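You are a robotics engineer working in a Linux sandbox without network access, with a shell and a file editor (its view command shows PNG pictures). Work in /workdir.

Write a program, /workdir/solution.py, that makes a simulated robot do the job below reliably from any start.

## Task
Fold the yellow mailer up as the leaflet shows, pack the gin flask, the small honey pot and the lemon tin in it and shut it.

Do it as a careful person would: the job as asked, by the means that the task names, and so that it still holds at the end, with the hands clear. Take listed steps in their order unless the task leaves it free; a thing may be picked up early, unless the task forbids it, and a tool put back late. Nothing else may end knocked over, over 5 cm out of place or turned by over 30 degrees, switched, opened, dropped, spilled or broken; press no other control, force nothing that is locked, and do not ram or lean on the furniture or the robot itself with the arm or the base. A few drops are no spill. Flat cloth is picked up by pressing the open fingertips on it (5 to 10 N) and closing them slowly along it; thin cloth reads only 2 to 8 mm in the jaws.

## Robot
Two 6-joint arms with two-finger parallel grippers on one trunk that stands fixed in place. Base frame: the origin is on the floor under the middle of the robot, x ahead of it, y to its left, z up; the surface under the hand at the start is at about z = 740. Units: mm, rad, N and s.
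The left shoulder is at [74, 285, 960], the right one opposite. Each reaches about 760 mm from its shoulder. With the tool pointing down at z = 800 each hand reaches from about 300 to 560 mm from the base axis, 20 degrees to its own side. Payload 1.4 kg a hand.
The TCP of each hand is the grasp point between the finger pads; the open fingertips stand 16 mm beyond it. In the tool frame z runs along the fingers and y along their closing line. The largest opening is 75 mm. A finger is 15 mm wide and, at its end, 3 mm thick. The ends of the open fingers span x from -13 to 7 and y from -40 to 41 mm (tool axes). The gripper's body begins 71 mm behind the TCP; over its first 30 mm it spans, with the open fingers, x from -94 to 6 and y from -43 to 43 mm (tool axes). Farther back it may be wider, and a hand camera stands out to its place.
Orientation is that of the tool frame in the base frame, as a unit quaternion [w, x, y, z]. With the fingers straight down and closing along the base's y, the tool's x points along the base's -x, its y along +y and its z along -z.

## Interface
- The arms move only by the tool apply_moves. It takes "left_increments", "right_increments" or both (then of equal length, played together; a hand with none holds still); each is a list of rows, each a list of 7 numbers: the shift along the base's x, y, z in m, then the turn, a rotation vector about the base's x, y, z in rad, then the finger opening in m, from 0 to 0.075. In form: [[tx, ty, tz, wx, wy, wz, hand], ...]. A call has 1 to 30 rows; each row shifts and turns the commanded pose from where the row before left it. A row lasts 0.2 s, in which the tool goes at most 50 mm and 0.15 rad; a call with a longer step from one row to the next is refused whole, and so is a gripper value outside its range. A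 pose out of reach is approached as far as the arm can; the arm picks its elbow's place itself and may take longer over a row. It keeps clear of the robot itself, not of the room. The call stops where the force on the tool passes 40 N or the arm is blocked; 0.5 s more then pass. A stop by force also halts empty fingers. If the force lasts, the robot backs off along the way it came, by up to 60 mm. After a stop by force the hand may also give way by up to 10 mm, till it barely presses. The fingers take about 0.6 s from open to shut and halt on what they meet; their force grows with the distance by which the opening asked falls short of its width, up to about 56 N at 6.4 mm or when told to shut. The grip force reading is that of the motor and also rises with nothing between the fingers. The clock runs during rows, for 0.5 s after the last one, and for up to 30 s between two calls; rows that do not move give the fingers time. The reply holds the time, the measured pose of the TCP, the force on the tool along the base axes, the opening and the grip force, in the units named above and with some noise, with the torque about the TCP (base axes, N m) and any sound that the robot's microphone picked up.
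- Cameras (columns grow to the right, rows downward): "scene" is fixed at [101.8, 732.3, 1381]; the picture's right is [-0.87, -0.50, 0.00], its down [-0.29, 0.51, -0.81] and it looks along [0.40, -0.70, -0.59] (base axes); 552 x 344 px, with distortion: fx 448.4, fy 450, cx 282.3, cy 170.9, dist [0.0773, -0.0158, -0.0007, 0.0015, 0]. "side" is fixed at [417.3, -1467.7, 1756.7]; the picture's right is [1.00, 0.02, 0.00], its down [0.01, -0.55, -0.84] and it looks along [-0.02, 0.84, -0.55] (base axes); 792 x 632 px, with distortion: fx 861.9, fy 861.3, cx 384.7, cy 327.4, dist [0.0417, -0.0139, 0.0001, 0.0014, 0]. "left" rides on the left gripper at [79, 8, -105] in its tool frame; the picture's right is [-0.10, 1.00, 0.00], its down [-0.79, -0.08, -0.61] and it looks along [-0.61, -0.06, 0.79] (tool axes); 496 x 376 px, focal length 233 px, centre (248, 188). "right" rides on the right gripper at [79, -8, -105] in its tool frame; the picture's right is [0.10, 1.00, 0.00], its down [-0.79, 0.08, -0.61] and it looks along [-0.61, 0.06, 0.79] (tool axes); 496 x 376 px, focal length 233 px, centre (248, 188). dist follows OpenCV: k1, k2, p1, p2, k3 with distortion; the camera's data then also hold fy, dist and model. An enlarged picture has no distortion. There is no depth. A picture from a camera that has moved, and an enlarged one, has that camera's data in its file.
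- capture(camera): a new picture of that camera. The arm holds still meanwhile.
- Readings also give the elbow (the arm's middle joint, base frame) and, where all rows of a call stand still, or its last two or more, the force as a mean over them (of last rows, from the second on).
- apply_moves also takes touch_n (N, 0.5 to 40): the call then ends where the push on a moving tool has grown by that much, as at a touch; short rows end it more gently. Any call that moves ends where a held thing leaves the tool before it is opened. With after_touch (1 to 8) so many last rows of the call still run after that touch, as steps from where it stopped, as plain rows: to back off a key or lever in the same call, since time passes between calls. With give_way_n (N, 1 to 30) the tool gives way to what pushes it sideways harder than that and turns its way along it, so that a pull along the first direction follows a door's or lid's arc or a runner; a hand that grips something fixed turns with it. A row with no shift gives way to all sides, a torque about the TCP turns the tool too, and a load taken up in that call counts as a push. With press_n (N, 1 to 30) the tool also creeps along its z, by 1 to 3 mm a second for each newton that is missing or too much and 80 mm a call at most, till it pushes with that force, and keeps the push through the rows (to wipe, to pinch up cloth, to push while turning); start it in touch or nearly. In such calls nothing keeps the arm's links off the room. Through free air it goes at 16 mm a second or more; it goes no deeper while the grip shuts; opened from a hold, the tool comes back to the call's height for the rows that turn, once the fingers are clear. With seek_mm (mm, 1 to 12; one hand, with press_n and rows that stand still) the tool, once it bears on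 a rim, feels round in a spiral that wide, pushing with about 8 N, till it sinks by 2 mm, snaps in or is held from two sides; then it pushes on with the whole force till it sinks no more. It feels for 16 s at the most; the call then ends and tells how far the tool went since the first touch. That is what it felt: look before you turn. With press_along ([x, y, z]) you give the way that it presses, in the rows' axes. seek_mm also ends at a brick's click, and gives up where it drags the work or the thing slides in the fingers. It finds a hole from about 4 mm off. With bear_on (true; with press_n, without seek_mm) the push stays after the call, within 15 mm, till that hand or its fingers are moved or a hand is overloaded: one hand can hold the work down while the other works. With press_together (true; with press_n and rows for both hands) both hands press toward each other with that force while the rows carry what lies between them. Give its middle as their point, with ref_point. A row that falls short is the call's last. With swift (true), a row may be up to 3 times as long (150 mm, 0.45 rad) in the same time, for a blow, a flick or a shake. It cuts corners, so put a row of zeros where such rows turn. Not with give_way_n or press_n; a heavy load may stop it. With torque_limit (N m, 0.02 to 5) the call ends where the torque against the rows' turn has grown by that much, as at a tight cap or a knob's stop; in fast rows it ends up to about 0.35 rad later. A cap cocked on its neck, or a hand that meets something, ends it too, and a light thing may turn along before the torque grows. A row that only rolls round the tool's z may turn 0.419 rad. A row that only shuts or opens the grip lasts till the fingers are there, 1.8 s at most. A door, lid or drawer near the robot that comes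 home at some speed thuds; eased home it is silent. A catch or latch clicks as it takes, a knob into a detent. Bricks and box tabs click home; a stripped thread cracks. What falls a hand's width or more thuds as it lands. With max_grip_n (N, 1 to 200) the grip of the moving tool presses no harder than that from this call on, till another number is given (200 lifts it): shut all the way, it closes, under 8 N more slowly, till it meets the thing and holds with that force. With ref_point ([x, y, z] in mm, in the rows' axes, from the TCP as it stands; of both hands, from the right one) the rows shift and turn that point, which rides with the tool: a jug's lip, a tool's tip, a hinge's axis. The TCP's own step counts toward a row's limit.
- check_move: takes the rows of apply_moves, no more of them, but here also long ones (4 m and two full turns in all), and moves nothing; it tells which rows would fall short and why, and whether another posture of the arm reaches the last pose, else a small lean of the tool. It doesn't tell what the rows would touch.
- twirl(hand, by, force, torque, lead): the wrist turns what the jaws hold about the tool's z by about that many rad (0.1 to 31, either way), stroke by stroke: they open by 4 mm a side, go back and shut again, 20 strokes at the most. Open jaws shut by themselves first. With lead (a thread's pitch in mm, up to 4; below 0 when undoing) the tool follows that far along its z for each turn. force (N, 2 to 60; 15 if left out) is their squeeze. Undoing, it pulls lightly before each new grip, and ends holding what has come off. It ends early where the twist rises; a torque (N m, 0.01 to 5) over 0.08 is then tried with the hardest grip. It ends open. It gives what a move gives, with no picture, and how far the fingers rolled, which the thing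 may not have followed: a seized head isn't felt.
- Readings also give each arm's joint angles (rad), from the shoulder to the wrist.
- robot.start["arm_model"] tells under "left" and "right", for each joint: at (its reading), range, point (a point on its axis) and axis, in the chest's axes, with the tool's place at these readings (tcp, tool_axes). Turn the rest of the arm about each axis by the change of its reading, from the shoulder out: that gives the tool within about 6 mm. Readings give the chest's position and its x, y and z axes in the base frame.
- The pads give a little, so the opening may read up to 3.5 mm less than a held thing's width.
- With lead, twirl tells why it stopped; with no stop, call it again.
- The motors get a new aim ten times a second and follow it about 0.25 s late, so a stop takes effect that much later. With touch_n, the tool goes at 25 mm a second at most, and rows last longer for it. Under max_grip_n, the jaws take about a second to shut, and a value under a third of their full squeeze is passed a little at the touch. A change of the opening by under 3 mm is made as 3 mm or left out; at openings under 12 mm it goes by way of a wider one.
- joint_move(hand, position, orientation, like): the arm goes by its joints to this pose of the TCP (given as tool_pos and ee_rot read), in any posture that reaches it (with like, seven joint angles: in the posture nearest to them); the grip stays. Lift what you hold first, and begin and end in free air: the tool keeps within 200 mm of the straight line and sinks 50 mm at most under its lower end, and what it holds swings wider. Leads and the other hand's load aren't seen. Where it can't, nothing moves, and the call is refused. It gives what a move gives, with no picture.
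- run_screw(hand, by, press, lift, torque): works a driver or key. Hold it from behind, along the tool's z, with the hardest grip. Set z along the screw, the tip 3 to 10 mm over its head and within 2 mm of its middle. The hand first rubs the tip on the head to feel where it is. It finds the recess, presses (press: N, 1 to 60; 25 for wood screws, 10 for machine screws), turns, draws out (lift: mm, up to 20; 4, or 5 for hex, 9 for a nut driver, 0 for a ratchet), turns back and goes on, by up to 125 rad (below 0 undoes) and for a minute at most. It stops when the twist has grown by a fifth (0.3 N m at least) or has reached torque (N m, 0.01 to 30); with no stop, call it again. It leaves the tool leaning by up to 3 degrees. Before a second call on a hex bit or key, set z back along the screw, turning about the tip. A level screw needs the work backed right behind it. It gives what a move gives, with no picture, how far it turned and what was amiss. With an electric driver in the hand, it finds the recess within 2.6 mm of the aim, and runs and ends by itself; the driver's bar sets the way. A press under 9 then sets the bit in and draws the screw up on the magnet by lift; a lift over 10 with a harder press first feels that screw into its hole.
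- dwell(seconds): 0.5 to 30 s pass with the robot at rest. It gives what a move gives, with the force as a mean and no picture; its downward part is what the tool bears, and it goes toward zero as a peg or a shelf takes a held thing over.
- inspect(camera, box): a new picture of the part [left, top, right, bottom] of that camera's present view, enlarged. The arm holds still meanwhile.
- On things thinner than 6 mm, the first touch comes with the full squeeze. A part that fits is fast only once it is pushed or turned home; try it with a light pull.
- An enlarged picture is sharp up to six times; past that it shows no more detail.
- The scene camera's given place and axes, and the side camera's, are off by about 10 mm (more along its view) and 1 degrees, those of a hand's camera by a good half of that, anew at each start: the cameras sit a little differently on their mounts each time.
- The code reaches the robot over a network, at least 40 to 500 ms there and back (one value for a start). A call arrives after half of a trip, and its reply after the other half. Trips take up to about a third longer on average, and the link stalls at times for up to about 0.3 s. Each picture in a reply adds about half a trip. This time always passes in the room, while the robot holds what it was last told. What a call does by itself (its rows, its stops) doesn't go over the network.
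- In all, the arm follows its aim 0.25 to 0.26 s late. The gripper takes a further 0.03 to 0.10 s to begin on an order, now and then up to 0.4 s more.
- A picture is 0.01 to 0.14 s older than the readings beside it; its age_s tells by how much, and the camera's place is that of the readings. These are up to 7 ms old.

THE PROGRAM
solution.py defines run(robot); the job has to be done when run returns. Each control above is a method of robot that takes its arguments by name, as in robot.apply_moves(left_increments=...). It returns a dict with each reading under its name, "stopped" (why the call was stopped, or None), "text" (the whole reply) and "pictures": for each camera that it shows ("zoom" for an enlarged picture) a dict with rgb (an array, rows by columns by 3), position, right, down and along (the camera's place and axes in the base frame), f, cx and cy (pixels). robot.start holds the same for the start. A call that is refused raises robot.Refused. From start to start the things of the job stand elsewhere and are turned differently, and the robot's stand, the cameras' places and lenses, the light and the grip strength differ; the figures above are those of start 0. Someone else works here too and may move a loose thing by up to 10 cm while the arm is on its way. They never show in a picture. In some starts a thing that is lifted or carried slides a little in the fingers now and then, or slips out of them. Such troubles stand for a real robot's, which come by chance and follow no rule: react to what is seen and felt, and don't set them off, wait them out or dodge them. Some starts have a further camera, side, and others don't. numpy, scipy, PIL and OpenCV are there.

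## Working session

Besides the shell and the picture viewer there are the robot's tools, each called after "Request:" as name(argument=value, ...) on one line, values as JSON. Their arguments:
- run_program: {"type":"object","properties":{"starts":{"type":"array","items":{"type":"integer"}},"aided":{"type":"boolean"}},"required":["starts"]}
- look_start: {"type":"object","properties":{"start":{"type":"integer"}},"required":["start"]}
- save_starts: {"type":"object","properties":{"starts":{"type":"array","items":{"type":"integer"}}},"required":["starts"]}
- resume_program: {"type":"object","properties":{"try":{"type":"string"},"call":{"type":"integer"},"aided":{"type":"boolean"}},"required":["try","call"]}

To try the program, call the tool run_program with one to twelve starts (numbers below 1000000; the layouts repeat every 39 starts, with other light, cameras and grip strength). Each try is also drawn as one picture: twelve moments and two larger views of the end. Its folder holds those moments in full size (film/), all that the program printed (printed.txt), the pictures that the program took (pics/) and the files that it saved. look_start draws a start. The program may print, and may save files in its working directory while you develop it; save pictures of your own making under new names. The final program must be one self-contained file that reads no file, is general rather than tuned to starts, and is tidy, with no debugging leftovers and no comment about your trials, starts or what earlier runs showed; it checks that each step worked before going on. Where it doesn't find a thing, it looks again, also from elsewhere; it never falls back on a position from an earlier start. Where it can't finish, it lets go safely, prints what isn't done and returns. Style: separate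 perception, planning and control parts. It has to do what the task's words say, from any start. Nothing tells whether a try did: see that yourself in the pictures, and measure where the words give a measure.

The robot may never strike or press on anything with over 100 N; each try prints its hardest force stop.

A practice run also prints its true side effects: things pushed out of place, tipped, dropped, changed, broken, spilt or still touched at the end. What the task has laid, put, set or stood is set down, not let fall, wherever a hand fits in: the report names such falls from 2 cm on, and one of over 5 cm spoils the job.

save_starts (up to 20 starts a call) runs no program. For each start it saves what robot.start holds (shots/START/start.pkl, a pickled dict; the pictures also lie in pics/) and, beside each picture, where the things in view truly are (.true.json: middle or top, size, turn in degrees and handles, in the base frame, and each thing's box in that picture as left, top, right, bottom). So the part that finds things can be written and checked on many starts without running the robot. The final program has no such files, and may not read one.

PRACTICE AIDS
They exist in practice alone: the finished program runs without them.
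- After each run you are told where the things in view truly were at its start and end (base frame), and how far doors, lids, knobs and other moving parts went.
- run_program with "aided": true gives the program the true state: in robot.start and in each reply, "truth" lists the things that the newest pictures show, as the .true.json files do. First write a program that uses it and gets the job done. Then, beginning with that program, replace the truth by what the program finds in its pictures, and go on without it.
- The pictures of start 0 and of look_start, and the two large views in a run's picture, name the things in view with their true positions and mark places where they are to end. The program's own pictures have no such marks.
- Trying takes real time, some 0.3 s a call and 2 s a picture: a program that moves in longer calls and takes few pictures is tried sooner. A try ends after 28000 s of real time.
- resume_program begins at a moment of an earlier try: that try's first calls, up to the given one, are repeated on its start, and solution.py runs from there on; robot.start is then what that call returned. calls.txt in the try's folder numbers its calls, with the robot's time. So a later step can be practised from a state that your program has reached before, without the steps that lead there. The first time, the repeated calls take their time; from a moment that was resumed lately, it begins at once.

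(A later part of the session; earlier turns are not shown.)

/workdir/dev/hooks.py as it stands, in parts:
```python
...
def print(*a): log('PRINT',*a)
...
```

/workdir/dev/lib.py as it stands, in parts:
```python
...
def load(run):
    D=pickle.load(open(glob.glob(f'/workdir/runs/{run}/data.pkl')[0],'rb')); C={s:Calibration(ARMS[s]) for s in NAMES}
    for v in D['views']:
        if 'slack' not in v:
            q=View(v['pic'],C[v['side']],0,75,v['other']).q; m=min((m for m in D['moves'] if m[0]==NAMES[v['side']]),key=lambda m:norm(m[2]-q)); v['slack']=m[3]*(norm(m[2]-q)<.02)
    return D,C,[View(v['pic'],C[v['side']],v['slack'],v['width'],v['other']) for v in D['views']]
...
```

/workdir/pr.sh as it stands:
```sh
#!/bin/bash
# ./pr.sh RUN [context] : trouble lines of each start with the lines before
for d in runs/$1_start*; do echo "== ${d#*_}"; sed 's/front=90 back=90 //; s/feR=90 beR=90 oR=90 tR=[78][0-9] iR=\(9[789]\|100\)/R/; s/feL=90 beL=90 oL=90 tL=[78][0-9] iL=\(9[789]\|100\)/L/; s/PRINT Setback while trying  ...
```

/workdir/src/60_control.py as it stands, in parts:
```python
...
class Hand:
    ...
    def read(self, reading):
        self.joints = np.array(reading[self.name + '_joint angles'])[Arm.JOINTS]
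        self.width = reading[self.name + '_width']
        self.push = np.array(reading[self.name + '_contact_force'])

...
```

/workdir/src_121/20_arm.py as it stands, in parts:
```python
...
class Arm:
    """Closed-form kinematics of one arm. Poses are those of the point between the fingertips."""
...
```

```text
truly, at the end (base frame, mm): yellow mailer middle [376.0, -28.0, 741.0], turned -90.0 degrees; gin flask middle [399.0, -1.0, 754.0], turned 179.0 degrees; yellow mailer inside top [380.0, -28.0, 743.0], turned -90.0 degrees; small honey pot middle [352.0, 10.0, 759.0], turned 30.0 degrees; lemon tin middle [360.0, -75.0, 752.0], turned 38.0 degrees; yellow mailer left lid wing middle [392.0, 54.0, 842.0], turned to 90.3 degrees (shut 90.0, open 0.0); yellow mailer right lid wing middle [391.0, -111.0, 842.0], turned to 88.0 degrees (shut 90.0, open 0.0); yellow mailer tuck flap middle [368.0, -28.0, 898.0], turned to 67.9 degrees (shut 90.0, open 0.0); yellow mailer left wall top middle [376.0, 62.0, 800.0], turned to 80.2 degrees (shut 90.0, open 0.0); yellow mailer right wall top middle [375.0, -118.0, 800.0], turned to 80.7 degrees (shut 90.0, open 0.0); yellow mailer left front ear middle [346.0, 62.0, 769.0], turned to 89.5 degrees (shut 90.0, open 0.0); yellow mailer right front ear middle [345.0, -118.0, 769.0], turned to 89.5 degrees (shut 90.0, open 0.0); yellow mailer left outer wall middle [376.0, 65.0, 771.0], turned to 89.6 degrees (shut 90.0, open 0.0); yellow mailer left inner wall middle [376.0, 58.0, 772.0], turned to 99.0 degrees (shut 90.0, open 0.0); yellow mailer right outer wall middle [375.0, -122.0, 771.0], turned to 89.6 degrees (shut 90.0, open 0.0); yellow mailer right inner wall middle [375.0, -115.0, 772.0], turned to 98.5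 degrees (shut 90.0, open 0.0)
truly, parts that move: yellow mailer right front ear turns from 90 (shut) to 0 (open) degrees: -0 at the start, -0 to 172 on the way, 89.5 at the end; yellow mailer front wall turns from 90 (shut) to 0 (open) degrees: 0 at the start, -0.5 to 92.6 on the way, 89.7 at the end; yellow mailer right wall top turns from 90 (shut) to 0 (open) degrees: 0 at the start, 0 to 98.6 on the way, 80.7 at the end; yellow mailer right outer wall turns from 90 (shut) to 0 (open) degrees: -0 at the start, -0 to 90.5 on the way, 89.6 at the end; yellow mailer right inner wall turns from 90 (shut) to 0 (open) degrees: 0 at the start, 0 to 111.7 on the way, 98.5 at the end; yellow mailer left front ear turns from 90 (shut) to 0 (open) degrees: -0 at the start, -0 to 172 on the way, 89.5 at the end; yellow mailer left wall top turns from 90 (shut) to 0 (open) degrees: 0 at the start, 0 to 98.6 on the way, 80.2 at the end; yellow mailer left inner wall turns from 90 (shut) to 0 (open) degrees: 0 at the start, 0 to 108.4 on the way, 99 at the end

start 53: the program ran to its end; ended at 1867 s after 766 calls; force stops 0; side effects: none; picture: runs/129_start53/film.png
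truly, at the start (base frame, mm): yellow mailer middle [306.0, -25.0, 741.0], turned -75.0 degrees; gin flask middle [389.0, 431.0, 751.0], turned -43.0 degrees; yellow mailer inside top [310.0, -24.0, 743.0], turned -75.0 degrees; small honey pot middle [284.0, -232.0, 756.0], turned -120.0 degrees; lemon tin middle [599.0, -106.0, 749.0], turned 99.0 degrees; yellow mailer right outer wall middle [337.0, -144.0, 741.0], turned to -0.0 degrees (shut 90.0, open 0.0); yellow mailer left back ear middle [356.0, 105.0, 741.0], turned to 0.0 degrees (shut 90.0, open 0.0); yellow mailer left wall top middle [267.0, 124.0, 741.0], turned to 0.0 degrees (shut 90.0, open 0.0); yellow mailer left outer wall middle [275.0, 93.0, 741.0], turned to -0.0 degrees (shut 90.0, open 0.0); yellow mailer right wall top middle [345.0, -175.0, 741.0], turned to 0.0 degrees (shut 90.0, open 0.0); yellow mailer left inner wall middle [259.0, 155.0, 741.0], turned to 0.0 degrees (shut 90.0, open 0.0); yellow mailer right front ear middle [256.0, -156.0, 741.0], turned to -0.0 degrees (shut 90.0, open 0.0); yellow mailer right inner wall middle [353.0, -206.0, 741.0], turned to 0.0 degrees (shut 90.0, open 0.0); yellow mailer right back ear middle [414.0, -115.0, 741.0], turned to 0.0 degrees (shut 90.0, open 0.0); yellow mailer front wall middle [226.0, -46.0, 741.0], turned to 0.0 degrees (shut 90.0, open 0.0); yellow mailer left lid wing middle [439.0, 116.0, 741.0], turned to 0.0 degrees (shut 90.0, open 0.0)
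truly, at the end (base frame, mm): yellow mailer middle [415.0, -5.0, 741.0], turned -90.0 degrees; gin flask middle [437.0, 11.0, 754.0], turned 179.0 degrees; yellow mailer inside top [419.0, -5.0, 743.0], turned -90.0 degrees; small honey pot middle [390.0, 32.0, 759.0], turned -166.0 degrees; lemon tin middle [392.0, -50.0, 752.0], turned 84.0 degrees; yellow mailer left wall top middle [414.0, 86.0, 800.0], turned to 80.0 degrees (shut 90.0, open 0.0); yellow mailer right wall top middle [415.0, -95.0, 800.0], turned to 81.2 degrees (shut 90.0, open 0.0); yellow mailer left front ear middle [384.0, 85.0, 769.0], turned to 89.5 degrees (shut 90.0, open 0.0); yellow mailer right front ear middle [384.0, -95.0, 769.0], turned to 89.5 degrees (shut 90.0, open 0.0); yellow mailer left lid wing middle [415.0, 77.0, 776.0], turned to 90.0 degrees (shut 90.0, open 0.0); yellow mailer left outer wall middle [414.0, 89.0, 771.0], turned to 89.6 degrees (shut 90.0, open 0.0); yellow mailer left inner wall middle [414.0, 82.0, 772.0], turned to 99.1 degrees (shut 90.0, open 0.0); yellow mailer right lid wing middle [416.0, -87.0, 776.0], turned to 89.0 degrees (shut 90.0, open 0.0); yellow mailer right outer wall middle [415.0, -98.0, 771.0], turned to 89.6 degrees (shut 90.0, open 0.0); yellow mailer right inner wall middle [415.0, -91.0, 772.0], turned to 98.0 degrees (shut 90.0, open 0.0); yellow mailer left back ear middle [444.0, 86.0, 769.0], turned to 89.5 degrees (shut 90.0, open 0.0)
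truly, parts that move: yellow mailer right outer wall turns from 90 (shut) to 0 (open) degrees: -0 at the start, -0 to 90.5 on the way, 89.6 at the end; yellow mailer left back ear turns from 90 (shut) to 0 (open) degrees: 0 at the start, 0 to 172 on the way, 89.5 at the end; yellow mailer left wall top turns from 90 (shut) to 0 (open) degrees: 0 at the start, 0 to 98.2 on the way, 80 at the end; yellow mailer left outer wall turns from 90 (shut) to 0 (open) degrees: -0 at the start, -0.1 to 90.5 on the way, 89.6 at the end; yellow mailer right wall top turns from 90 (shut) to 0 (open) degrees: 0 at the start, 0 to 99.3 on the way, 81.2 at the end; yellow mailer left inner wall turns from 90 (shut) to 0 (open) degrees: 0 at the start, 0 to 113.1 on the way, 99.1 at the end; yellow mailer right front ear turns from 90 (shut) to 0 (open) degrees: -0 at the start, -0 to 172 on the way, 89.5 at the end; yellow mailer right inner wall turns from 90 (shut) to 0 (open) degrees: 0 at the start, 0 to 109.8 on the way, 98 at the end

start 54: the program ran to its end; ended at 1919 s after 766 calls; force stops 0; side effects: none; picture: runs/129_start54/film.png
truly, at the start (base frame, mm): yellow mailer middle [337.0, 66.0, 741.0], turned -115.0 degrees; gin flask middle [336.0, 398.0, 751.0], turned 106.0 degrees; yellow mailer inside top [341.0, 64.0, 743.0], turned -115.0 degrees; small honey pot middle [316.0, -317.0, 756.0], turned 111.0 degrees; lemon tin middle [388.0, -194.0, 749.0], turned 87.0 degrees; yellow mailer left front ear middle [312.0, 203.0, 741.0], turned to -0.0 degrees (shut 90.0, open 0.0); yellow mailer left outer wall middle [390.0, 176.0, 741.0], turned to -0.0 degrees (shut 90.0, open 0.0); yellow mailer right inner wall middle [257.0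, -103.0, 741.0], turned to 0.0 degrees (shut 90.0, open 0.0); yellow mailer left wall top middle [403.0, 205.0, 741.0], turned to 0.0 degrees (shut 90.0, open 0.0); yellow mailer right wall top middle [271.0, -74.0, 741.0], turned to 0.0 degrees (shut 90.0, open 0.0); yellow mailer right back ear middle [362.0, -72.0, 741.0], turned to 0.0 degrees (shut 90.0, open 0.0); yellow mailer right outer wall middle [284.0, -45.0, 741.0], turned to -0.0 degrees (shut 90.0, open 0.0); yellow mailer left inner wall middle [417.0, 234.0, 741.0], turned to 0.0 degrees (shut 90.0, open 0.0); yellow mailer front wall middle [262.0, 101.0, 741.0], turned to 0.0 degrees (shut 90.0, open 0.0); yellow mailer right lid wing middle [442.0, -98.0, 741.0], turned to 0.0 degrees (shut 90.0, open 0.0); yellow mailer left back ear middle [459.0, 133.0, 741.0], turned to 0.0 degrees (shut 90.0, open 0.0)
truly, at the end (base frame, mm): yellow mailer middle [417.0, 6.0, 741.0], turned -88.0 degrees; gin flask middle [440.0, -6.0, 754.0], turned 2.0 degrees; yellow mailer inside top [421.0, 6.0, 743.0], turned -88.0 degrees; small honey pot middle [394.0, -33.0, 759.0], turned 99.0 degrees; lemon tin middle [395.0, 49.0, 752.0], turned 75.0 degrees; yellow mailer left wall top middle [414.0, 96.0, 800.0], turned to 81.5 degrees (shut 90.0, open 0.0); yellow mailer right wall top middle [420.0, -84.0, 800.0], turned to 80.9 degrees (shut 90.0, open 0.0); yellow mailer left front ear middle [383.0, 95.0, 769.0], turned to 89.5 degrees (shut 90.0, open 0.0); yellow mailer right front ear middle [389.0, -85.0, 769.0], turned to 89.5 degrees (shut 90.0, open 0.0); yellow mailer left lid wing middle [415.0, 88.0, 776.0], turned to 89.9 degrees (shut 90.0, open 0.0); yellow mailer left outer wall middle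 [414.0, 99.0, 771.0], turned to 89.6 degrees (shut 90.0, open 0.0); yellow mailer left inner wall middle [414.0, 92.0, 772.0], turned to 97.7 degrees (shut 90.0, open 0.0); yellow mailer right lid wing middle [420.0, -77.0, 776.0], turned to 89.0 degrees (shut 90.0, open 0.0); yellow mailer right outer wall middle [420.0, -88.0, 771.0], turned to 89.6 degrees (shut 90.0, open 0.0); yellow mailer right inner wall middle [420.0, -81.0, 772.0], turned to 98.3 degrees (shut 90.0, open 0.0); yellow mailer left back ear middle [444.0, 97.0, 769.0], turned to 89.5 degrees (shut 90.0, open 0.0)
truly, parts that move: yellow mailer left front ear turns from 90 (shut) to 0 (open) degrees: -0 at the start, -0 to 172 on the way, 89.5 at the end; yellow mailer left outer wall turns from 90 (shut) to 0 (open) degrees: -0 at the start, -0 to 90.5 on the way, 89.6 at the end; yellow mailer right inner wall turns from 90 (shut) to 0 (open) degrees: 0 at the start, 0 to 104.9 on the way, 98.3 at the end; yellow mailer left wall top turns from 90 (shut) to 0 (open) degrees: 0 at the start, 0 to 99.3 on the way, 81.5 at the end; yellow mailer right wall top turns from 90 (shut) to 0 (open) degrees: 0 at the start, 0 to 98.8 on the way, 80.9 at the end; yellow mailer right back ear turns from 90 (shut) to 0 (open) degrees: 0 at the start, 0 to 172 on the way, 89.5 at the end; yellow mailer right outer wall turns from 90 (shut) to 0 (open) degrees: -0 at the start, -0.1 to 90.5 on the way, 89.6 at the end; yellow mailer left inner wall turns from 90 (shut) to 0 (open) degrees: 0 at the start, -0.1 to 108.5 on the way, 97.7 at the end

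start 55: the program ran to its end; ended at 1498 s after 665 calls; force stops 0; side effects: none; picture: runs/129_start55/film.png
truly, at the start (base frame, mm): yellow mailer middle [415.0, -78.0, 741.0], turned -64.0 degrees; gin flask middle [402.0, 212.0, 751.0], turned 113.0 degrees; yellow mailer inside top [418.0, -76.0, 743.0], turned -64.0 degrees; small honey pot middle [392.0, -304.0, 756.0], turned 156.0 degrees; lemon tin middle [302.0, -422.0, 749.0], turned -156.0 degrees; yellow mailer right front ear middle [391.0, -216.0, 741.0], turned to -0.0 degrees (shut 90.0, open 0.0); yellow mailer left front ear middle [292.0, -12.0, 741.0], turned to -0.0 degrees (shut 90.0, open 0.0); yellow mailer left inner wall middle [333.0, 89.0, 741.0], turned to 0.0 degrees (shut 90.0, open 0.0); yellow mailer left wall top middle [347.0, 61.0, 741.0], turned to 0.0 degrees (shut 90.0, open 0.0); yellow mailer left outer wall middle [361.0, 32.0, 741.0], turned to -0.0 degrees (shut 90.0, open 0.0); yellow mailer right outer wall middle [469.0, -188.0, 741.0], turned to -0.0 degrees (shut 90.0, open 0.0); yellow mailer right wall top middle [483.0, -217.0, 741.0], turned to 0.0 degrees (shut 90.0, open 0.0); yellow mailer front wall middle [340.0, -115.0, 741.0], turned to 0.0 degrees (shut 90.0, open 0.0); yellow mailer right inner wall middle [497.0, -246.0, 741.0], turned to 0.0 degrees (shut 90.0, open 0.0); yellow mailer left back ear middle [438.0, 60.0, 741.0], turned to 0.0 degrees (shut 90.0, open 0.0); yellow mailer right back ear middle [538.0, -144.0, 741.0], turned to 0.0 degrees (shut 90.0, open 0.0)
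truly, at the end (base frame, mm): yellow mailer middle [411.0, -6.0, 741.0], turned -90.0 degrees; gin flask middle [435.0, -21.0, 754.0], turned 0.0 degrees; yellow mailer inside top [415.0, -6.0, 743.0], turned -90.0 degrees; small honey pot middle [387.0, -41.0, 759.0], turned 136.0 degrees; yellow mailer left wall top middle [411.0, 84.0, 800.0], turned to 80.5 degrees (shut 90.0, open 0.0); yellow mailer right wall top middle [411.0, -97.0, 800.0], turned to 80.6 degrees (shut 90.0, open 0.0); yellow mailer left front ear middle [381.0, 84.0, 769.0], turned to 89.5 degrees (shut 90.0, open 0.0); yellow mailer left lid wing middle [412.0, 76.0, 776.0], turned to 89.9 degrees (shut 90.0, open 0.0); yellow mailer left outer wall middle [411.0, 87.0, 771.0], turned to 89.6 degrees (shut 90.0, open 0.0); yellow mailer left inner wall middle [411.0, 80.0, 772.0], turned to 98.7 degrees (shut 90.0, open 0.0); yellow mailer right lid wing middle [412.0, -89.0, 776.0], turned to 89.0 degrees (shut 90.0, open 0.0); yellow mailer right outer wall middle [411.0, -100.0, 771.0], turned to 89.6 degrees (shut 90.0, open 0.0); yellow mailer right inner wall middle [411.0, -93.0, 772.0], turned to 98.6 degrees (shut 90.0, open 0.0); yellow mailer left back ear middle [441.0, 84.0, 769.0], turned to 89.5 degrees (shut 90.0, open 0.0); yellow mailer right back ear middle [441.0, -97.0, 769.0], turned to 89.5 degrees (shut 90.0, open 0.0); yellow mailer lid middle [412.0, -6.0, 797.0], turned to 91.2 degrees (shut 90.0, open 0.0)
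truly, parts that move: yellow mailer right front ear turns from 90 (shut) to 0 (open) degrees: -0 at the start, -0 to 172 on the way, 89.5 at the end; yellow mailer left front ear turns from 90 (shut) to 0 (open) degrees: -0 at the start, -0 to 172 on the way, 89.5 at the end; yellow mailer left inner wall turns from 90 (shut) to 0 (open) degrees: 0 at the start, 0 to 107 on the way, 98.7 at the end; yellow mailer left wall top turns from 90 (shut) to 0 (open) degrees: 0 at the start, 0 to 98.9 on the way, 80.5 at the end; yellow mailer left outer wall turns from 90 (shut) to 0 (open) degrees: -0 at the start, -0 to 90.5 on the way, 89.6 at the end; yellow mailer right outer wall turns from 90 (shut) to 0 (open) degrees: -0 at the start, -0 to 90.5 on the way, 89.6 at the end; yellow mailer right wall top turns from 90 (shut) to 0 (open) degrees: 0 at the start, 0 to 98.8 on the way, 80.6 at the end; yellow mailer front wall turns from 90 (shut) to 0 (open) degrees: 0 at the start, -0.1 to 92.5 on the way, 89.1 at the end

start 56: the program ran to its end; ended at 1451 s after 599 calls; force stops 1, the hardest at 40 N; side effects: none; picture: runs/129_start56/film.png
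truly, at the start (base frame, mm): yellow mailer middle [281.0, 12.0, 741.0], turned -87.0 degrees; gin flask middle [315.0, 422.0, 751.0], turned 54.0 degrees; yellow mailer inside top [285.0, 12.0, 743.0], turned -87.0 degrees; small honey pot middle [459.0, -295.0, 756.0], turned 79.0 degrees; lemon tin middle [512.0, -172.0, 749.0], turned 28.0 degrees; yellow mailer left back ear middle [357.0, 129.0, 741.0], turned to 0.0 degrees (shut 90.0, open 0.0); yellow mailer right inner wall middle [289.0, -174.0, 741.0], turned to 0.0 degrees (shut 90.0, open 0.0); yellow mailer right wall top middle [288.0, -143.0, 741.0], turned to 0.0 degrees (shut 90.0, open 0.0); yellow mailer left lid wing middle [441.0, 122.0, 741.0], turned to 0.0 degrees (shut 90.0, open 0.0); yellow mailer right back ear middle [368.0, -98.0, 741.0], turned to 0.0 degrees (shut 90.0, open 0.0); yellow mailer right outer wall middle [286.0, -110.0, 741.0], turned to -0.0 degrees (shut 90.0, open 0.0); yellow mailer left wall top middle [274.0, 167.0, 741.0], turned to 0.0 degrees (shut 90.0, open 0.0); yellow mailer left inner wall middle [273.0, 198.0, 741.0], turned to 0.0 degrees (shut 90.0, open 0.0); yellow mailer left outer wall middle [276.0, 134.0, 741.0], turned to -0.0 degrees (shut 90.0, open 0.0); yellow mailer right lid wing middle [451.0, -84.0, 741.0], turned to 0.0 degrees (shut 90.0, open 0.0); yellow mailer back wall middle [364.0, 16.0, 741.0], turned to -0.0 degrees (shut 90.0, open 0.0)
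truly, at the end (base frame, mm): yellow mailer middle [395.0, 15.0, 741.0], turned -91.0 degrees; gin flask middle [417.0, 4.0, 754.0], turned -2.0 degrees; yellow mailer inside top [399.0, 15.0, 743.0], turned -91.0 degrees; small honey pot middle [368.0, -22.0, 759.0], turned 62.0 degrees; lemon tin middle [375.0, 64.0, 752.0], turned 10.0 degrees; yellow mailer right wall top middle [394.0, -75.0, 800.0], turned to 81.3 degrees (shut 90.0, open 0.0); yellow mailer left wall top middle [396.0, 106.0, 800.0], turned to 79.6 degrees (shut 90.0, open 0.0); yellow mailer left front ear middle [365.0, 106.0, 769.0], turned to 89.5 degrees (shut 90.0, open 0.0); yellow mailer right front ear middle [363.0, -74.0, 769.0], turned to 89.5 degrees (shut 90.0, open 0.0); yellow mailer left lid wing middle [396.0, 97.0, 776.0], turned to 90.0 degrees (shut 90.0, open 0.0); yellow mailer right lid wing middle [394.0, -67.0, 776.0], turned to 89.0 degrees (shut 90.0, open 0.0); yellow mailer left outer wall middle [396.0, 109.0, 771.0], turned to 89.6 degrees (shut 90.0, open 0.0); yellow mailer right outer wall middle [394.0, -78.0, 771.0], turned to 89.6 degrees (shut 90.0, open 0.0); yellow mailer left inner wall middle [396.0, 102.0, 772.0], turned to 99.6 degrees (shut 90.0, open 0.0); yellow mailer right inner wall middle [394.0, -71.0, 772.0], turned to 97.9 degrees (shut 90.0, open 0.0); yellow mailer right back ear middle [423.0, -75.0, 769.0], turned to 89.5 degrees (shut 90.0, open 0.0)
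truly, parts that move: yellow mailer left back ear turns from 90 (shut) to 0 (open) degrees: 0 at the start, 0 to 172 on the way, 89.5 at the end; yellow mailer right inner wall turns from 90 (shut) to 0 (open) degrees: 0 at the start, 0 to 106.2 on the way, 97.9 at the end; yellow mailer right wall top turns from 90 (shut) to 0 (open) degrees: 0 at the start, 0 to 99.4 on the way, 81.3 at the end; yellow mailer left lid wing turns from 90 (shut) to 0 (open) degrees: 0 at the start, 0 to 172 on the way, 90 at the end; yellow mailer right back ear turns from 90 (shut) to 0 (open) degrees: 0 at the start, 0 to 172 on the way, 89.5 at the end; yellow mailer right outer wall turns from 90 (shut) to 0 (open) degrees: -0 at the start, -0.1 to 90.5 on the way, 89.6 at the end; yellow mailer left wall top turns from 90 (shut) to 0 (open) degrees: 0 at the start, 0 to 99 on the way, 79.6 at the end; yellow mailer left inner wall turns from 90 (shut) to 0 (open) degrees: 0 at the start, 0 to 113.1 on the way, 99.6 at the end

start 57: the program ran to its end; ended at 1445 s after 579 calls; force stops 1, the hardest at 40 N; side effects: none; picture: runs/129_start57/film.png
truly, at the start (base frame, mm): yellow mailer middle [441.0, -104.0, 741.0], turned -85.0 degrees; gin flask middle [408.0, 312.0, 751.0], turned 60.0 degrees; yellow mailer inside top [445.0, -103.0, 743.0], turned -85.0 degrees; small honey pot middle [512.0, -345.0, 756.0], turned 71.0 degrees; lemon tin middle [346.0, -357.0, 749.0], turned 134.0 degrees; yellow mailer left front ear middle [349.0, 2.0, 741.0], turned to -0.0 degrees (shut 90.0, open 0.0); yellow mailer right front ear middle [371.0, -224.0, 741.0], turned to -0.0 degrees (shut 90.0, open 0.0); yellow mailer left inner wall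 middle [423.0, 82.0, 741.0], turned to 0.0 degrees (shut 90.0, open 0.0); yellow mailer left wall top middle [426.0, 51.0, 741.0], turned to 0.0 degrees (shut 90.0, open 0.0); yellow mailer left outer wall middle [429.0, 18.0, 741.0], turned to -0.0 degrees (shut 90.0, open 0.0); yellow mailer front wall middle [359.0, -111.0, 741.0], turned to 0.0 degrees (shut 90.0, open 0.0); yellow mailer right outer wall middle [453.0, -226.0, 741.0], turned to -0.0 degrees (shut 90.0, open 0.0); yellow mailer right wall top middle [456.0, -258.0, 741.0], turned to 0.0 degrees (shut 90.0, open 0.0); yellow mailer right inner wall middle [459.0, -289.0, 741.0], turned to 0.0 degrees (shut 90.0, open 0.0); yellow mailer left back ear middle [512.0, 17.0, 741.0], turned to 0.0 degrees (shut 90.0, open 0.0); yellow mailer right back ear middle [533.0, -209.0, 741.0], turned to 0.0 degrees (shut 90.0, open 0.0)
truly, at the end (base frame, mm): yellow mailer middle [413.0, -16.0, 741.0], turned -92.0 degrees; gin flask middle [408.0, 312.0, 751.0], turned 60.0 degrees; yellow mailer inside top [417.0, -16.0, 743.0], turned -92.0 degrees; small honey pot middle [454.0, -385.0, 756.0], turned 74.0 degrees; lemon tin middle [346.0, -357.0, 749.0], turned 134.0 degrees; yellow mailer right lid wing middle [468.0, -121.0, 852.0], turned to 0.0 degrees (shut 90.0, open 0.0); yellow mailer left lid wing middle [474.0, 85.0, 852.0], turned to -1.3 degrees (shut 90.0, open 0.0); yellow mailer right wall top middle [410.0, -106.0, 800.0], turned to 77.8 degrees (shut 90.0, open 0.0); yellow mailer left inner wall middle [417.0, 130.0, 788.0], turned to 64.7 degrees (shut 90.0, open 0.0); yellow mailer tuck flap middle [474.0, -18.0, 930.0], turned to -0.0 degrees (shut 90.0, open 0.0); yellow mailer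 right front ear middle [380.0, -105.0, 769.0], turned to 89.5 degrees (shut 90.0, open 0.0); yellow mailer left front ear middle [385.0, 74.0, 769.0], turned to 91.1 degrees (shut 90.0, open 0.0); yellow mailer right outer wall middle [410.0, -109.0, 771.0], turned to 89.6 degrees (shut 90.0, open 0.0); yellow mailer right inner wall middle [410.0, -102.0, 772.0], turned to 101.4 degrees (shut 90.0, open 0.0); yellow mailer left wall top middle [417.0, 136.0, 759.0], turned to 27.2 degrees (shut 90.0, open 0.0); yellow mailer right back ear middle [441.0, -107.0, 770.0], turned to 89.5 degrees (shut 90.0, open 0.0)
truly, parts that move: yellow mailer left front ear turns from 90 (shut) to 0 (open) degrees: -0 at the start, -0 to 172 on the way, 91.1 at the end; yellow mailer right front ear turns from 90 (shut) to 0 (open) degrees: -0 at the start, -0 to 172 on the way, 89.5 at the end; yellow mailer left inner wall turns from 90 (shut) to 0 (open) degrees: 0 at the start, 0 to 114.8 on the way, 64.7 at the end; yellow mailer left wall top turns from 90 (shut) to 0 (open) degrees: 0 at the start, 0 to 95.3 on the way, 27.2 at the end; yellow mailer left outer wall turns from 90 (shut) to 0 (open) degrees: -0 at the start, -0.1 to 90.5 on the way, 14.6 at the end; yellow mailer front wall turns from 90 (shut) to 0 (open) degrees: 0 at the start, -0.5 to 92.5 on the way, 90 at the end; yellow mailer right outer wall turns from 90 (shut) to 0 (open) degrees: -0 at the start, -0.1 to 90.6 on the way, 89.6 at the end; yellow mailer right wall top turns from 90 (shut) to 0 (open) degrees: 0 at the start, 0 to 90.9 on the way, 77.8 at the end

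start 59: the program ran to its end; ended at 1537 s after 665 calls; force stops 1, the hardest at 40 N; side effects: none; picture: runs/129_start59/film.png
truly, at the start (base frame, mm): yellow mailer middle [305.0, -70.0, 741.0], turned -106.0 degrees; gin flask middle [368.0, 192.0, 751.0], turned 66.0 degrees; yellow mailer inside top [308.0, -71.0, 743.0], turned -106.0 degrees; small honey pot middle [380.0, -368.0, 756.0], turned 30.0 degrees; lemon tin middle [291.0, -455.0, 749.0], turned -8.0 degrees; yellow mailer left front ear middle [258.0, 62.0, 741.0], turned to -0.0 degrees (shut 90.0, open 0.0); yellow mailer left outer wall middle [339.0, 48.0, 741.0], turned to -0.0 degrees (shut 90.0, open 0.0); yellow mailer front wall middle [225.0, -46.0, 741.0], turned to 0.0 degrees (shut 90.0, open 0.0); yellow mailer left wall top middle [348.0, 79.0, 741.0], turned to 0.0 degrees (shut 90.0, open 0.0); yellow mailer left inner wall middle [357.0, 110.0, 741.0], turned to 0.0 degrees (shut 90.0, open 0.0); yellow mailer left back ear middle [415.0, 16.0, 741.0], turned to 0.0 degrees (shut 90.0, open 0.0); yellow mailer back wall middle [384.0, -93.0, 741.0], turned to -0.0 degrees (shut 90.0, open 0.0); yellow mailer right inner wall middle [252.0, -249.0, 741.0], turned to 0.0 degrees (shut 90.0, open 0.0); yellow mailer right back ear middle [351.0, -202.0, 741.0], turned to 0.0 degrees (shut 90.0, open 0.0); yellow mailer right front ear middle [194.0, -156.0, 741.0], turned to -0.0 degrees (shut 90.0, open 0.0); yellow mailer right wall top middle [261.0, -218.0, 741.0], turned to 0.0 degrees (shut 90.0, open 0.0)
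truly, at the end (base frame, mm): yellow mailer middle [415.0, -7.0, 741.0], turned -91.0 degrees; gin flask middle [435.0, -21.0, 754.0], turned -2.0 degrees; yellow mailer inside top [419.0, -7.0, 743.0], turned -91.0 degrees; small honey pot middle [387.0, -44.0, 759.0], turned 19.0 degrees; lemon tin middle [395.0, 41.0, 752.0], turned -24.0 degrees; yellow mailer left wall top middle [417.0, 83.0, 800.0], turned to 81.2 degrees (shut 90.0, open 0.0); yellow mailer right wall top middle [413.0, -97.0, 800.0], turned to 80.4 degrees (shut 90.0, open 0.0); yellow mailer left front ear middle [386.0, 84.0, 769.0], turned to 89.5 degrees (shut 90.0, open 0.0); yellow mailer right front ear middle [383.0, -96.0, 769.0], turned to 89.5 degrees (shut 90.0, open 0.0); yellow mailer left lid wing middle [417.0, 74.0, 776.0], turned to 92.6 degrees (shut 90.0, open 0.0); yellow mailer right lid wing middle [414.0, -89.0, 776.0], turned to 89.0 degrees (shut 90.0, open 0.0); yellow mailer left outer wall middle [417.0, 87.0, 771.0], turned to 89.6 degrees (shut 90.0, open 0.0); yellow mailer right outer wall middle [413.0, -100.0, 771.0], turned to 89.6 degrees (shut 90.0, open 0.0); yellow mailer left inner wall middle [417.0, 80.0, 772.0], turned to 98.0 degrees (shut 90.0, open 0.0); yellow mailer right inner wall middle [413.0, -93.0, 772.0], turned to 98.8 degrees (shut 90.0, open 0.0); yellow mailer left back ear middle [446.0, 83.0, 769.0], turned to 89.5 degrees (shut 90.0, open 0.0)
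truly, parts that move: yellow mailer left front ear turns from 90 (shut) to 0 (open) degrees: -0 at the start, -0 to 172 on the way, 89.5 at the end; yellow mailer left outer wall turns from 90 (shut) to 0 (open) degrees: -0 at the start, -0 to 90.5 on the way, 89.6 at the end; yellow mailer front wall turns from 90 (shut) to 0 (open) degrees: 0 at the start, 0 to 92.5 on the way, 89.1 at the end; yellow mailer left wall top turns from 90 (shut) to 0 (open) degrees: 0 at the start, 0 to 99.2 on the way, 81.2 at the end; yellow mailer left inner wall turns from 90 (shut) to 0 (open) degrees: 0 at the start, 0 to 104.1 on the way, 98 at the end; yellow mailer left back ear turns from 90 (shut) to 0 (open) degrees: 0 at the start, 0 to 172 on the way, 89.5 at the end; yellow mailer back wall turns from 90 (shut) to 0 (open) degrees: -0 at the start, -0 to 91.3 on the way, 91.3 at the end; yellow mailer right inner wall turns from 90 (shut) to 0 (open) degrees: 0 at the start, 0 to 111.1 on the way, 98.8 at the end
```

```bash
cd /workdir; ./pr.sh 129 1 140 | head -120
```

```text
== start44
388 DO pack_flask s=-1 g=[180  10] 0.1s
! pack the flask: the flask is not where it was.
   at ['pack_flask:2255', 'pick:1927', 'spot:1645', 'require:1636'] front=89 back=89 R L
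417 DO pack_flask s=-1 g=[180  10] 0.1s
! pack the flask: the flask is not where it was.
   at ['pack_flask:2255', 'pick:1927', 'spot:1645', 'require:1636'] front=89 back=89 R L
  . 694 lower_li r -6,-30,68 lag 2,1,-2 w37.0  lid=72
695 STOP in row 3 (right hand): the held thing left the tool; the commanded  [] tuck_in:2407<shut_lid:2421
 703 v148 STOCK q0.99 [402.   6. -93.] err[ 3.3 -1.1  0.3]  | lid=91 tuck=88 wR=89 wL=89 flask[13. 22. 12.]y180 pot[ 37. -28.  18.] tin[-46.
PRINT The mailer is folded, packed and shut.
END calls 703 cpu 37 clock None
== start45
314 DO lock_second_side s=-1 0.2s
346 STOP in row 2 (left hand): the held thing left the tool; the commanded p [] squeeze_side:2175<roll_side:2163<lock_second_side:2212
 661 v132 STOCK q0.99 [409.   2. -90.] err[-1.9 -1.1  0. ]  | lid=91 tuck=88 wR=89 wL=89 flask[18. 21. 12.]y-180 pot[ 38. -27.  18.] tin[-48
PRINT The mailer is folded, packed and shut.
END calls 661 cpu 42 clock None
== start46
381 DO lock_first_side s=1 s=[(45, 43), (52, 90)] s=25 0.3s
429 STOP in row 2 (right hand): the held thing left the tool; the commanded  [] squeeze_side:2174<roll_side:2163<lock_first_side:2197
431 STOP in row 2 (right hand): the held thing left the tool; the commanded  [] squeeze_side:2175<roll_side:2163<lock_first_side:2197
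438 heard: click, click
440 STOP  ["(row 1: the arm can't take that pose from this posture; short by 0.0 mm and 0.087 rad)"] squeeze_side:2182<roll_side:2163<lock_f
490 DO lock_second_side s=-1 0.2s
524 STOP in row 2 (left hand): the held thing left the tool; the commanded p [] squeeze_side:2175<roll_side:2163<lock_second_side:2212
 642 v197 STOCK q0.98 [390.  -1. 316.] err[-0.4 -2.  -0.3]  | lid=-1 tuck=-0 wR=0 wL=1 flask[-21.  23.  12.]y0
! pack the pot: no way was found to pack the pot.
   at ['plan:101', 'plan:2590', 'plan_work:2562', 'require:1636'] front=89 back=89 R L
 650 v199 STOCK q0.98 [390.  -1. 316.] err[-0.7 -1.9 -0.3]  | lid=-1 tuck=-0 wR=0 wL=1 flask[-21.  23.  12.]y0
! pack the pot: no way was found to pack the pot.
   at ['plan:101', 'plan:2590', 'plan_work:2562', 'require:1636'] front=89 back=89 R L
 660 v201 STOCK q0.99 [389.  -1. 316.] err[-0.8 -2.2 -0.3]  | lid=-1 tuck=-0 wR=0 wL=1 flask[-21.  23.  12.]y0
! pack the pot: no way was found to pack the pot.
   at ['plan:101', 'plan:2590', 'plan_work:2562', 'require:1636'] front=89 back=89 R L
 670 v203 STOCK q0.98 [390.  -1. 316.] err[-0.6 -2.  -0.3]  | lid=-1 tuck=-0 wR=0 wL=1 flask[-21.  23.  12.]y0
! pack the pot: no way was found to pack the pot.
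   at ['plan:101', 'plan:2590', 'plan_work:2562', 'require:1636'] front=89 back=89 R L
 680 v205 STOCK q0.98 [390.  -1. 316.] err[-0.7 -1.9 -0.3]  | lid=-1 tuck=-0 wR=0 wL=1 flask[-21.  23.  12.]y0
END calls 680 cpu 44 clock None
== start49
248 DO lock_first_side s=1 s=[(45, 43), (52, 90)] s=25 0.3s
299 STOP in row 2 (right hand): the held thing left the tool; the commanded  [] squeeze_side:2174<roll_side:2163<lock_first_side:2197
474 DO pack_round s=1 n=pot g=[15. 21.] 0.1s
! pack the pot: the pot is not where it was.
   at ['pack_round:2279', 'pick:1927', 'spot:1645', 'require:1636'] front=89 back=89 R L
495 DO pack_round s=1 n=pot g=[15. 21.] 0.1s
! pack the pot: the pot is not where it was.
   at ['pack_round:2279', 'pick:1927', 'spot:1645', 'require:1636'] front=89 back=89 R L
516 DO pack_round s=1 n=pot g=[15. 21.] 0.1s
! pack the pot: the pot is not where it was.
   at ['pack_round:2279', 'pick:1927', 'spot:1645', 'require:1636'] front=89 back=89 R L
  . 733 lower_li r -8,-29,71 lag 4,0,-5 w36.4  lid=66
734 STOP in row 3 (right hand): the held thing left the tool; the commanded  [] tuck_in:2407<shut_lid:2421
 742 v174 STOCK q0.99 [408.  -4. -93.] err[-0.8 -1.1 -0.3]  | lid=91 tuck=88 wR=89 wL=91 flask[-18.  23.  12.]y-2 pot[-37. -25.  18.] tin[ 4
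PRINT The mailer is folded, packed and shut.
END calls 742 cpu 41 clock None
== start50
437 DO lock_first_side s=1 s=[(45, 43), (52, 90)] s=25 0.3s
492 STOP in row 2 (right hand): the held thing left the tool; the commanded  [] squeeze_side:2174<roll_side:2163<lock_first_side:2197
494 STOP in row 2 (right hand): the held thing left the tool; the commanded  [] squeeze_side:2175<roll_side:2163<lock_first_side:2197
529 DO lock_second_side s=-1 0.2s
563 STOP in row 2 (left hand): the held thing left the tool; the commanded p [] squeeze_side:2175<roll_side:2163<lock_second_side:2212
601 DO pack_flask s=-1 g=[ 0 10] 0.1s
! pack the flask: the left hand cannot reach.
   at ['pack_flask:2255', 'pick:1926', 'travel:1512', 'require:1636'] front=89 back=90 R L
  . 920 lower_li r -6,-28,73 lag 1,-1,-7 w36.8  lid=67
921 STOP in row 2 (right hand): the held thing left the tool; the commanded  [] tuck_in:2407<shut_lid:2421
 1078 v284 STOCK q0.97 [402.  -2. -93.] err[2.6 0.7 0.3] wL=92/98 | lid=67 tuck=104 wR=88 wL=98 flask[-26.  24.  12.]y3 pot[-36. -26.  18.] 
PRINT Not done: shutting the lid.
END calls 1078 cpu 54 clock None
== start52
285 DO lock_first_side s=1 s=[(45, 43), (52, 90)] s=25 0.3s
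340 STOP in row 2 (right hand): the held thing left the tool; the commanded  [] squeeze_side:2175<roll_side:2163<lock_first_side:2197
345 heard: click, click
347 STOP  ["(row 1: the arm can't take that pose from this posture; short by 0.0 mm and 0.087 rad)"] squeeze_side:2182<roll_side:2163<lock_f
396 DO lock_second_side s=-1 0.1s
429 STOP in row 2 (left hand): the held thing left the tool; the commanded p [] squeeze_side:2175<roll_side:2163<lock_second_side:2212
433 heard: click, click
435 STOP  ["(row 1: the arm can't take that pose from this posture; short by 0.0 mm and 0.087 rad)"] squeeze_side:2182<roll_side:2163<lock_s
  . 751 lower_li r -8,-20,80 lag 4,-9,-14 w36.7  lid=56
! shut the lid: a wing caught on a side wall.
   at ['shut_lid:2420', 'lower_lid:2401', 'require:1636'] front=90 back=91 lid=56 tuck=139 R wR=88 L wL=90
753 STOP in row 1 (right hand): the held thing left the tool; the commanded  [] let_go:2604<let_go:127
 763 v193 STOCK q0.95 [365. -29. -90.] err[ 4.1 -0.3 -0.3]  | lid=20 tuck=68 wR=88 wL=90 flask[-27.  23.  12.]y-1 pot[-38. -24.  18.] tin[ 4
! shut the lid: no way was found to shut the lid.
   at ['plan:101', 'plan:2590', 'plan_work:2562', 'require:1636'] lid=20 tuck=68 R wR=88 L wL=90
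 773 v195 STOCK q0.99 [365. -29. -90.] err[ 3.8 -0.3 -0.4]  | lid=20 tuck=68 wR=88 wL=90 flask[-27.  23.  12.]y-1 pot[-38. -24.  18.] tin[ 4
! shut the lid: no way was found to shut the lid.
   at ['plan:101', 'plan:2590', 'plan_work:2562', 'require:1636'] lid=20 tuck=68 R wR=88 L wL=90
 783 v197 STOCK q0.99 [365. -29. -90.] err[ 3.7 -0.2 -0.4]  | lid=20 tuck=68 wR=88 wL=90 flask[-27.  23.  12.]y-1 pot[-38. -24.  18.] tin[ 4
! shut the lid: no way was found to shut the lid.
   at ['plan:101', 'plan:2590', 'plan_work:2562', 'require:1636'] lid=20 tuck=68 R wR=88 L wL=90
 793 v199 STOCK q0.99 [365. -29. -90.] err[ 3.8 -0.5 -0.4]  | lid=20 tuck=68 wR=88 wL=90 flask[-27.  23.  12.]y-1 pot[-38. -24.  18.] tin[ 4
END calls 793 cpu 42 clock None
== start53
  . 757 lower_li r -5,-32,66 lag 1,3,-0 w36.6  lid=72
758 STOP in row 2 (right hand): the held thing left the tool; the commanded  [] tuck_in:2407<shut_lid:2421
 766 v181 STOCK q0.99 [403.  -8. -90.] err[ 0.3 -1.1  0.2]  | lid=91 tuck=88 wR=89 wL=90 flask[-16.  22.  12.]y-1 pot[-37. -25.  18.] tin[ 4
PRINT The mailer is folded, packed and shut.
END calls 766 cpu 38 clock None
== start54
290 DO lock_first_side s=-1 s=[(45, 43), (52, 90)] s=25 0.3s
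340 STOP in row 2 (left hand): the held thing left the tool; the commanded p [] squeeze_side:2175<roll_side:2163<lock_first_side:2197
365 DO lock_second_side s=1 0.2s
397 STOP in row 2 (right hand): the held thing left the tool; the commanded  [] squeeze_side:2174<roll_side:2163<lock_second_side:2212
  . 708 grip_tuc r -9,64,145 lag 5,-22,3 w40.3  lid=-2 tuck=136
! shut the lid: the right hand cannot reach.
   at ['shut_lid:2418', 'grip_tuck:2388', 'move:1768', 'move:1485'] front=90 back=89 tuck=136 R wR=88 L wL=89
  . 757 lower_li r -8,-28,72 lag 4,-1,-6 w37.0  lid=68 tuck=122
758 STOP in row 3 (right hand): the held thing left the tool; the commanded  [] tuck_in:2407<shut_lid:2421
 766 v182 STOCK q0.99 [411.  -2. -89.] err[ 1.4 -1.  -0. ]  | lid=91 tuck=88 wR=89 wL=90 flask[13. 23. 12.]y-180 pot[ 38. -24.  18.] tin[-44
PRINT The mailer is folded, packed and shut.
END calls 766 cpu 39 clock None
== start55
309 heard: click, click
311 STOP  ["(row 1: the arm can't take that pose from this posture; short by 0.0 mm and 0.052 rad)"] squeeze_side:2182<roll_side:2163<lock_f
338 DO lock_second_side s=-1 0.2s
370 STOP in row 3 (left hand): the held thing left the tool; the commanded p [] squeeze_side:2174<roll_side:2163<lock_second_side:2212
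  . 656 lower_li r -4,-29,71 lag -1,-0,-5 w36.7  lid=68
```

```bash
cd /workdir; for s in 50 52 54 49; do echo "== $s"; grep "^  \. " runs/129_start$s/log.txt | cut -c5-100 | sed 's/grip_tuc/g/; s/lower_li/l/; s/tuck_in/t/' | tail -n +4 | head -19; done
```

```text
== 50
904 g r -6,50,179 lag 2,-6,-3 w43.9  tuck=64
905 g r -6,52,177 lag 2,-8,-9 w46.9  tuck=68
906 g l -78,38,107 lag -1,-2,-2 w20.0  lid=2 tuck=63
907 g l -81,-16,117 lag -1,-2,1 w20.0 
908 g r -6,44,168 lag 2,-1,-8 w46.9  lid=5 tuck=71
909 g r -5,42,163 lag 1,-1,-8 w43.0  tuck=82
910 g r -6,40,155 lag 2,1,-7 w40.5  tuck=99
911 g r -6,38,152 lag 2,2,-7 w33.6  tuck=109
915 l r -4,15,131 lag -0,-2,0 w36.6  lid=12 tuck=126
916 l r -4,5,123 lag 0,-8,-5 w36.6  lid=19 tuck=130
917 l r -5,-8,114 lag 1,-7,-8 w36.6  lid=30
918 l r -5,-17,103 lag 1,-5,-11 w36.8  lid=40
919 l r -6,-25,86 lag 1,-2,-7 w36.8  lid=55
920 l r -6,-28,73 lag 1,-1,-7 w36.8  lid=67
922 t r -6,-37,71 lag 1,-6,-1 w55.9 l -299,-87,209 lag 0,-1,-1 w75.0  lid=72 tuck=102
922 t r -6,-37,71 lag 1,-6,-1 w55.9 
923 t r -7,-36,72 lag 3,-11,-9 w59.8 
924 t r -7,-34,70 lag 3,-14,-14 w59.8 
925 t r -1,-46,107 lag -3,-2,1 w59.8  lid=66 tuck=104
== 52
735 g r -6,53,182 lag 2,-9,-6 w43.9  tuck=59
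736 g r -6,52,176 lag 1,-9,-9 w46.9  tuck=69
737 g l -79,36,109 lag -1,-1,-3 w20.1  lid=2 tuck=65
738 g l -83,-16,118 lag 1,-3,0 w20.1 
739 g r -5,44,168 lag 1,-1,-8 w47.0  lid=5 tuck=73
740 g r -5,43,163 lag 1,-1,-8 w43.2  tuck=84
741 g r -4,40,153 lag 0,2,-5 w40.4  tuck=103
742 g r -5,39,152 lag 1,1,-8 w33.7  tuck=110
746 l r -4,17,129 lag -0,-4,2 w27.0 box -4,-9,-2 back=91 lid=11 tuck=141
747 l r -5,6,122 lag 1,-10,-3 w36.4  lid=15 tuck=136
748 l r -5,-3,114 lag 0,-12,-8 w36.4  lid=24
749 l r -5,-13,105 lag 1,-9,-12 w36.5  lid=34
750 l r -7,-17,91 lag 3,-10,-12 w36.6  lid=45 tuck=139
751 l r -8,-20,80 lag 4,-9,-14 w36.7  lid=56
== 54
702 g r -7,54,185 lag 3,-8,-9 w44.0  tuck=55
703 g r -6,51,176 lag 2,-6,-8 w46.8  tuck=71
704 g l -79,40,107 lag -1,-4,-2 w20.2 
705 g l -82,-16,119 lag -1,-1,-1 w20.2 
706 g r -6,43,166 lag 2,1,-6 w44.2  lid=2 tuck=82
707 g r -6,42,159 lag 2,1,-4 w44.2  tuck=94
708 g r -9,64,145 lag 5,-22,3 w40.3  lid=-2 tuck=136
742 g r -5,50,176 lag 1,-2,-2 w44.2 box 2,1,0 tuck=74
743 g r -5,50,171 lag 1,-2,-3 w47.0  tuck=81
744 g l -81,31,106 lag 0,-1,0 w20.2 
745 g l -79,-23,120 lag -2,-1,-0 w20.2 
746 g r -5,47,164 lag 1,0,-3 w44.2  lid=1 tuck=89
747 g r -5,46,158 lag 1,-0,-4 w44.2  tuck=97
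748 g r -5,45,150 lag 1,0,-1 w40.3  tuck=110
749 g r -13,67,147 lag 9,-23,-2 w33.6  lid=-2 tuck=127
752 l r -10,21,134 lag 6,-8,-4 w37.0  lid=10 tuck=123
753 l r -9,4,124 lag 5,-7,-5 w36.7  lid=24 tuck=125
754 l r -9,-9,112 lag 5,-6,-6 w36.7  lid=36
755 l r -10,-17,101 lag 5,-5,-8 w37.0  lid=46
== 49
718 g r -6,52,182 lag 2,-7,-6 w43.9  tuck=58
719 g r -5,51,177 lag 1,-7,-9 w46.8  tuck=68
720 g l -78,38,109 lag -2,-3,-3 w20.0  tuck=66
721 g l -83,-18,117 lag 1,-0,2 w20.0 
722 g r -5,43,167 lag 1,0,-7 w47.0  lid=3 tuck=78
723 g r -6,42,161 lag 2,1,-7 w43.2  tuck=90
724 g r -5,42,148 lag 1,-0,1 w40.4  tuck=115
725 g r -6,40,148 lag 2,1,-4 w33.5  lid=5
728 l r -7,16,135 lag 2,-3,-4 w36.9  back=91 lid=10 tuck=123
729 l r -7,2,125 lag 3,-5,-6 w36.7  lid=20 tuck=128
730 l r -8,-11,114 lag 4,-4,-9 w36.7  lid=32
731 l r -8,-20,101 lag 3,-2,-8 w36.9  lid=43
732 l r -8,-26,85 lag 4,-1,-6 w36.3  lid=56 tuck=131
733 l r -8,-29,71 lag 4,0,-5 w36.4  lid=66
735 t r -6,-40,72 lag 2,-4,-3 w56.3 l -304,-93,208 lag 0,1,0 w75.0  lid=71 tuck=103
735 t r -6,-40,72 lag 2,-4,-3 w56.3 
736 t r -5,-43,62 lag 1,-5,1 w60.3  lid=84 tuck=96
737 t r -3,-45,53 lag -1,-3,3 w60.3  lid=91 tuck=89
738 t r -2,-49,107 lag -2,1,1 w60.2 
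```

```bash
cd /workdir; cat > dev/cmd.py <<'E'
exec(open('/workdir/dev/lib.py').read())
D=pickle.load(open(glob.glob(f'/workdir/runs/{sys.argv[1]}/data.pkl')[0],'rb')); a,b=map(int,sys.argv[2:4])
for n,k,free,c,j,push,tq,f,lag,who in D['cmd']:
    if a<=n<=b and (len(sys.argv)<5 or k==int(sys.argv[4])): print(n,k,who[:8],'q',np.round(j,2).tolist(),'c-q',np.round((c-j)*1000).astype(int).tolist(),'F',np.round(f,1).tolist(),'lag',np.round(lag).astype(int).tolist())
E
python3 dev/cmd.py 129_start54 703 709 1; python3 dev/cmd.py 129_start54 747 753 1; python3 - <<'E'
exec(open('/workdir/dev/lib.py').read())
print(Arm.LOW.round(2).tolist(),Arm.HIGH.round(2).tolist())
E
grep "DO shut\|look" runs/129_start54/log.txt | tail -4 | cut -c1-130
```

```text
703 1 grip_tuc q [0.54, 0.87, 0.8, 1.22, 1.02, -1.0] c-q [-7, 38, 0, 22, 9, -18] F [0.6, 0.0, -2.2] lag [-6, -2, -8]
706 1 grip_tuc q [0.53, 0.95, 0.69, 1.33, 0.99, -1.0] c-q [-10, 30, 20, -20, 36, -27] F [1.0, 0.1, -3.5] lag [1, -2, -6]
707 1 grip_tuc q [0.53, 1.03, 0.58, 1.41, 0.97, -1.0] c-q [-12, 31, 28, -33, 46, -27] F [1.3, 0.1, -4.6] lag [1, -2, -4]
708 1 grip_tuc q [0.52, 1.17, 0.35, 1.46, 0.96, -1.02] c-q [-5, -4, 82, 18, 39, -25] F [1.5, 0.1, -5.5] lag [-21, -7, 3]
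709 1 let_go q [0.51, 1.18, 0.3, 1.46, 0.94, -1.01] c-q [-5, -5, 45, 0, 13, -12] F [0.0, 0.0, 0.0] lag [-4, -5, -7]
747 1 grip_tuc q [0.52, 1.0, 0.64, 1.37, 0.96, -0.96] c-q [-8, 26, -7, 4, 11, -19] F [0.4, 0.0, -1.4] lag [0, -1, -4]
748 1 grip_tuc q [0.52, 1.07, 0.53, 1.44, 0.94, -0.96] c-q [-8, 43, -40, 21, 18, -25] F [0.5, 0.0, -2.1] lag [0, -1, -1]
749 1 grip_tuc q [0.51, 1.18, 0.34, 1.46, 0.94, -0.97] c-q [-4, 3, 41, 60, 7, -18] F [0.4, 0.0, -1.7] lag [-23, -10, -2]
752 1 lower_li q [0.58, 0.7, 1.26, 0.89, 1.03, -0.91] c-q [2, 11, 37, 31, 33, -3] F [-0.0, -0.0, -4.3] lag [-8, -6, -4]
753 1 lower_li q [0.65, 0.47, 1.7, 0.47, 1.18, -0.88] c-q [6, 0, 34, 31, 25, 5] F [0.1, 0.0, -2.8] lag [-7, -5, -5]
[-2.58, -1.54, 0.04, -1.54, 0.04, -2.06] [3.02, 2.06, 3.05, 1.54, 3.11, 2.06]
  433 v114 look stow l q0.35/8 d[ 0.   1.  -0.3] tip[0. 0. 0.] err[-0.1  0.1 -0.1] 
678 DO shut_lid s=1 s=32 t=14 0.2s
719 DO shut_lid s=1 s=32 t=14 0.2s
  731 v179 look pinch_wing l q0.48/181 d[-2.5 -2.2 -2.4] tip[0. 0. 0.] err[-0.5 -4.6 -0.4] 
```

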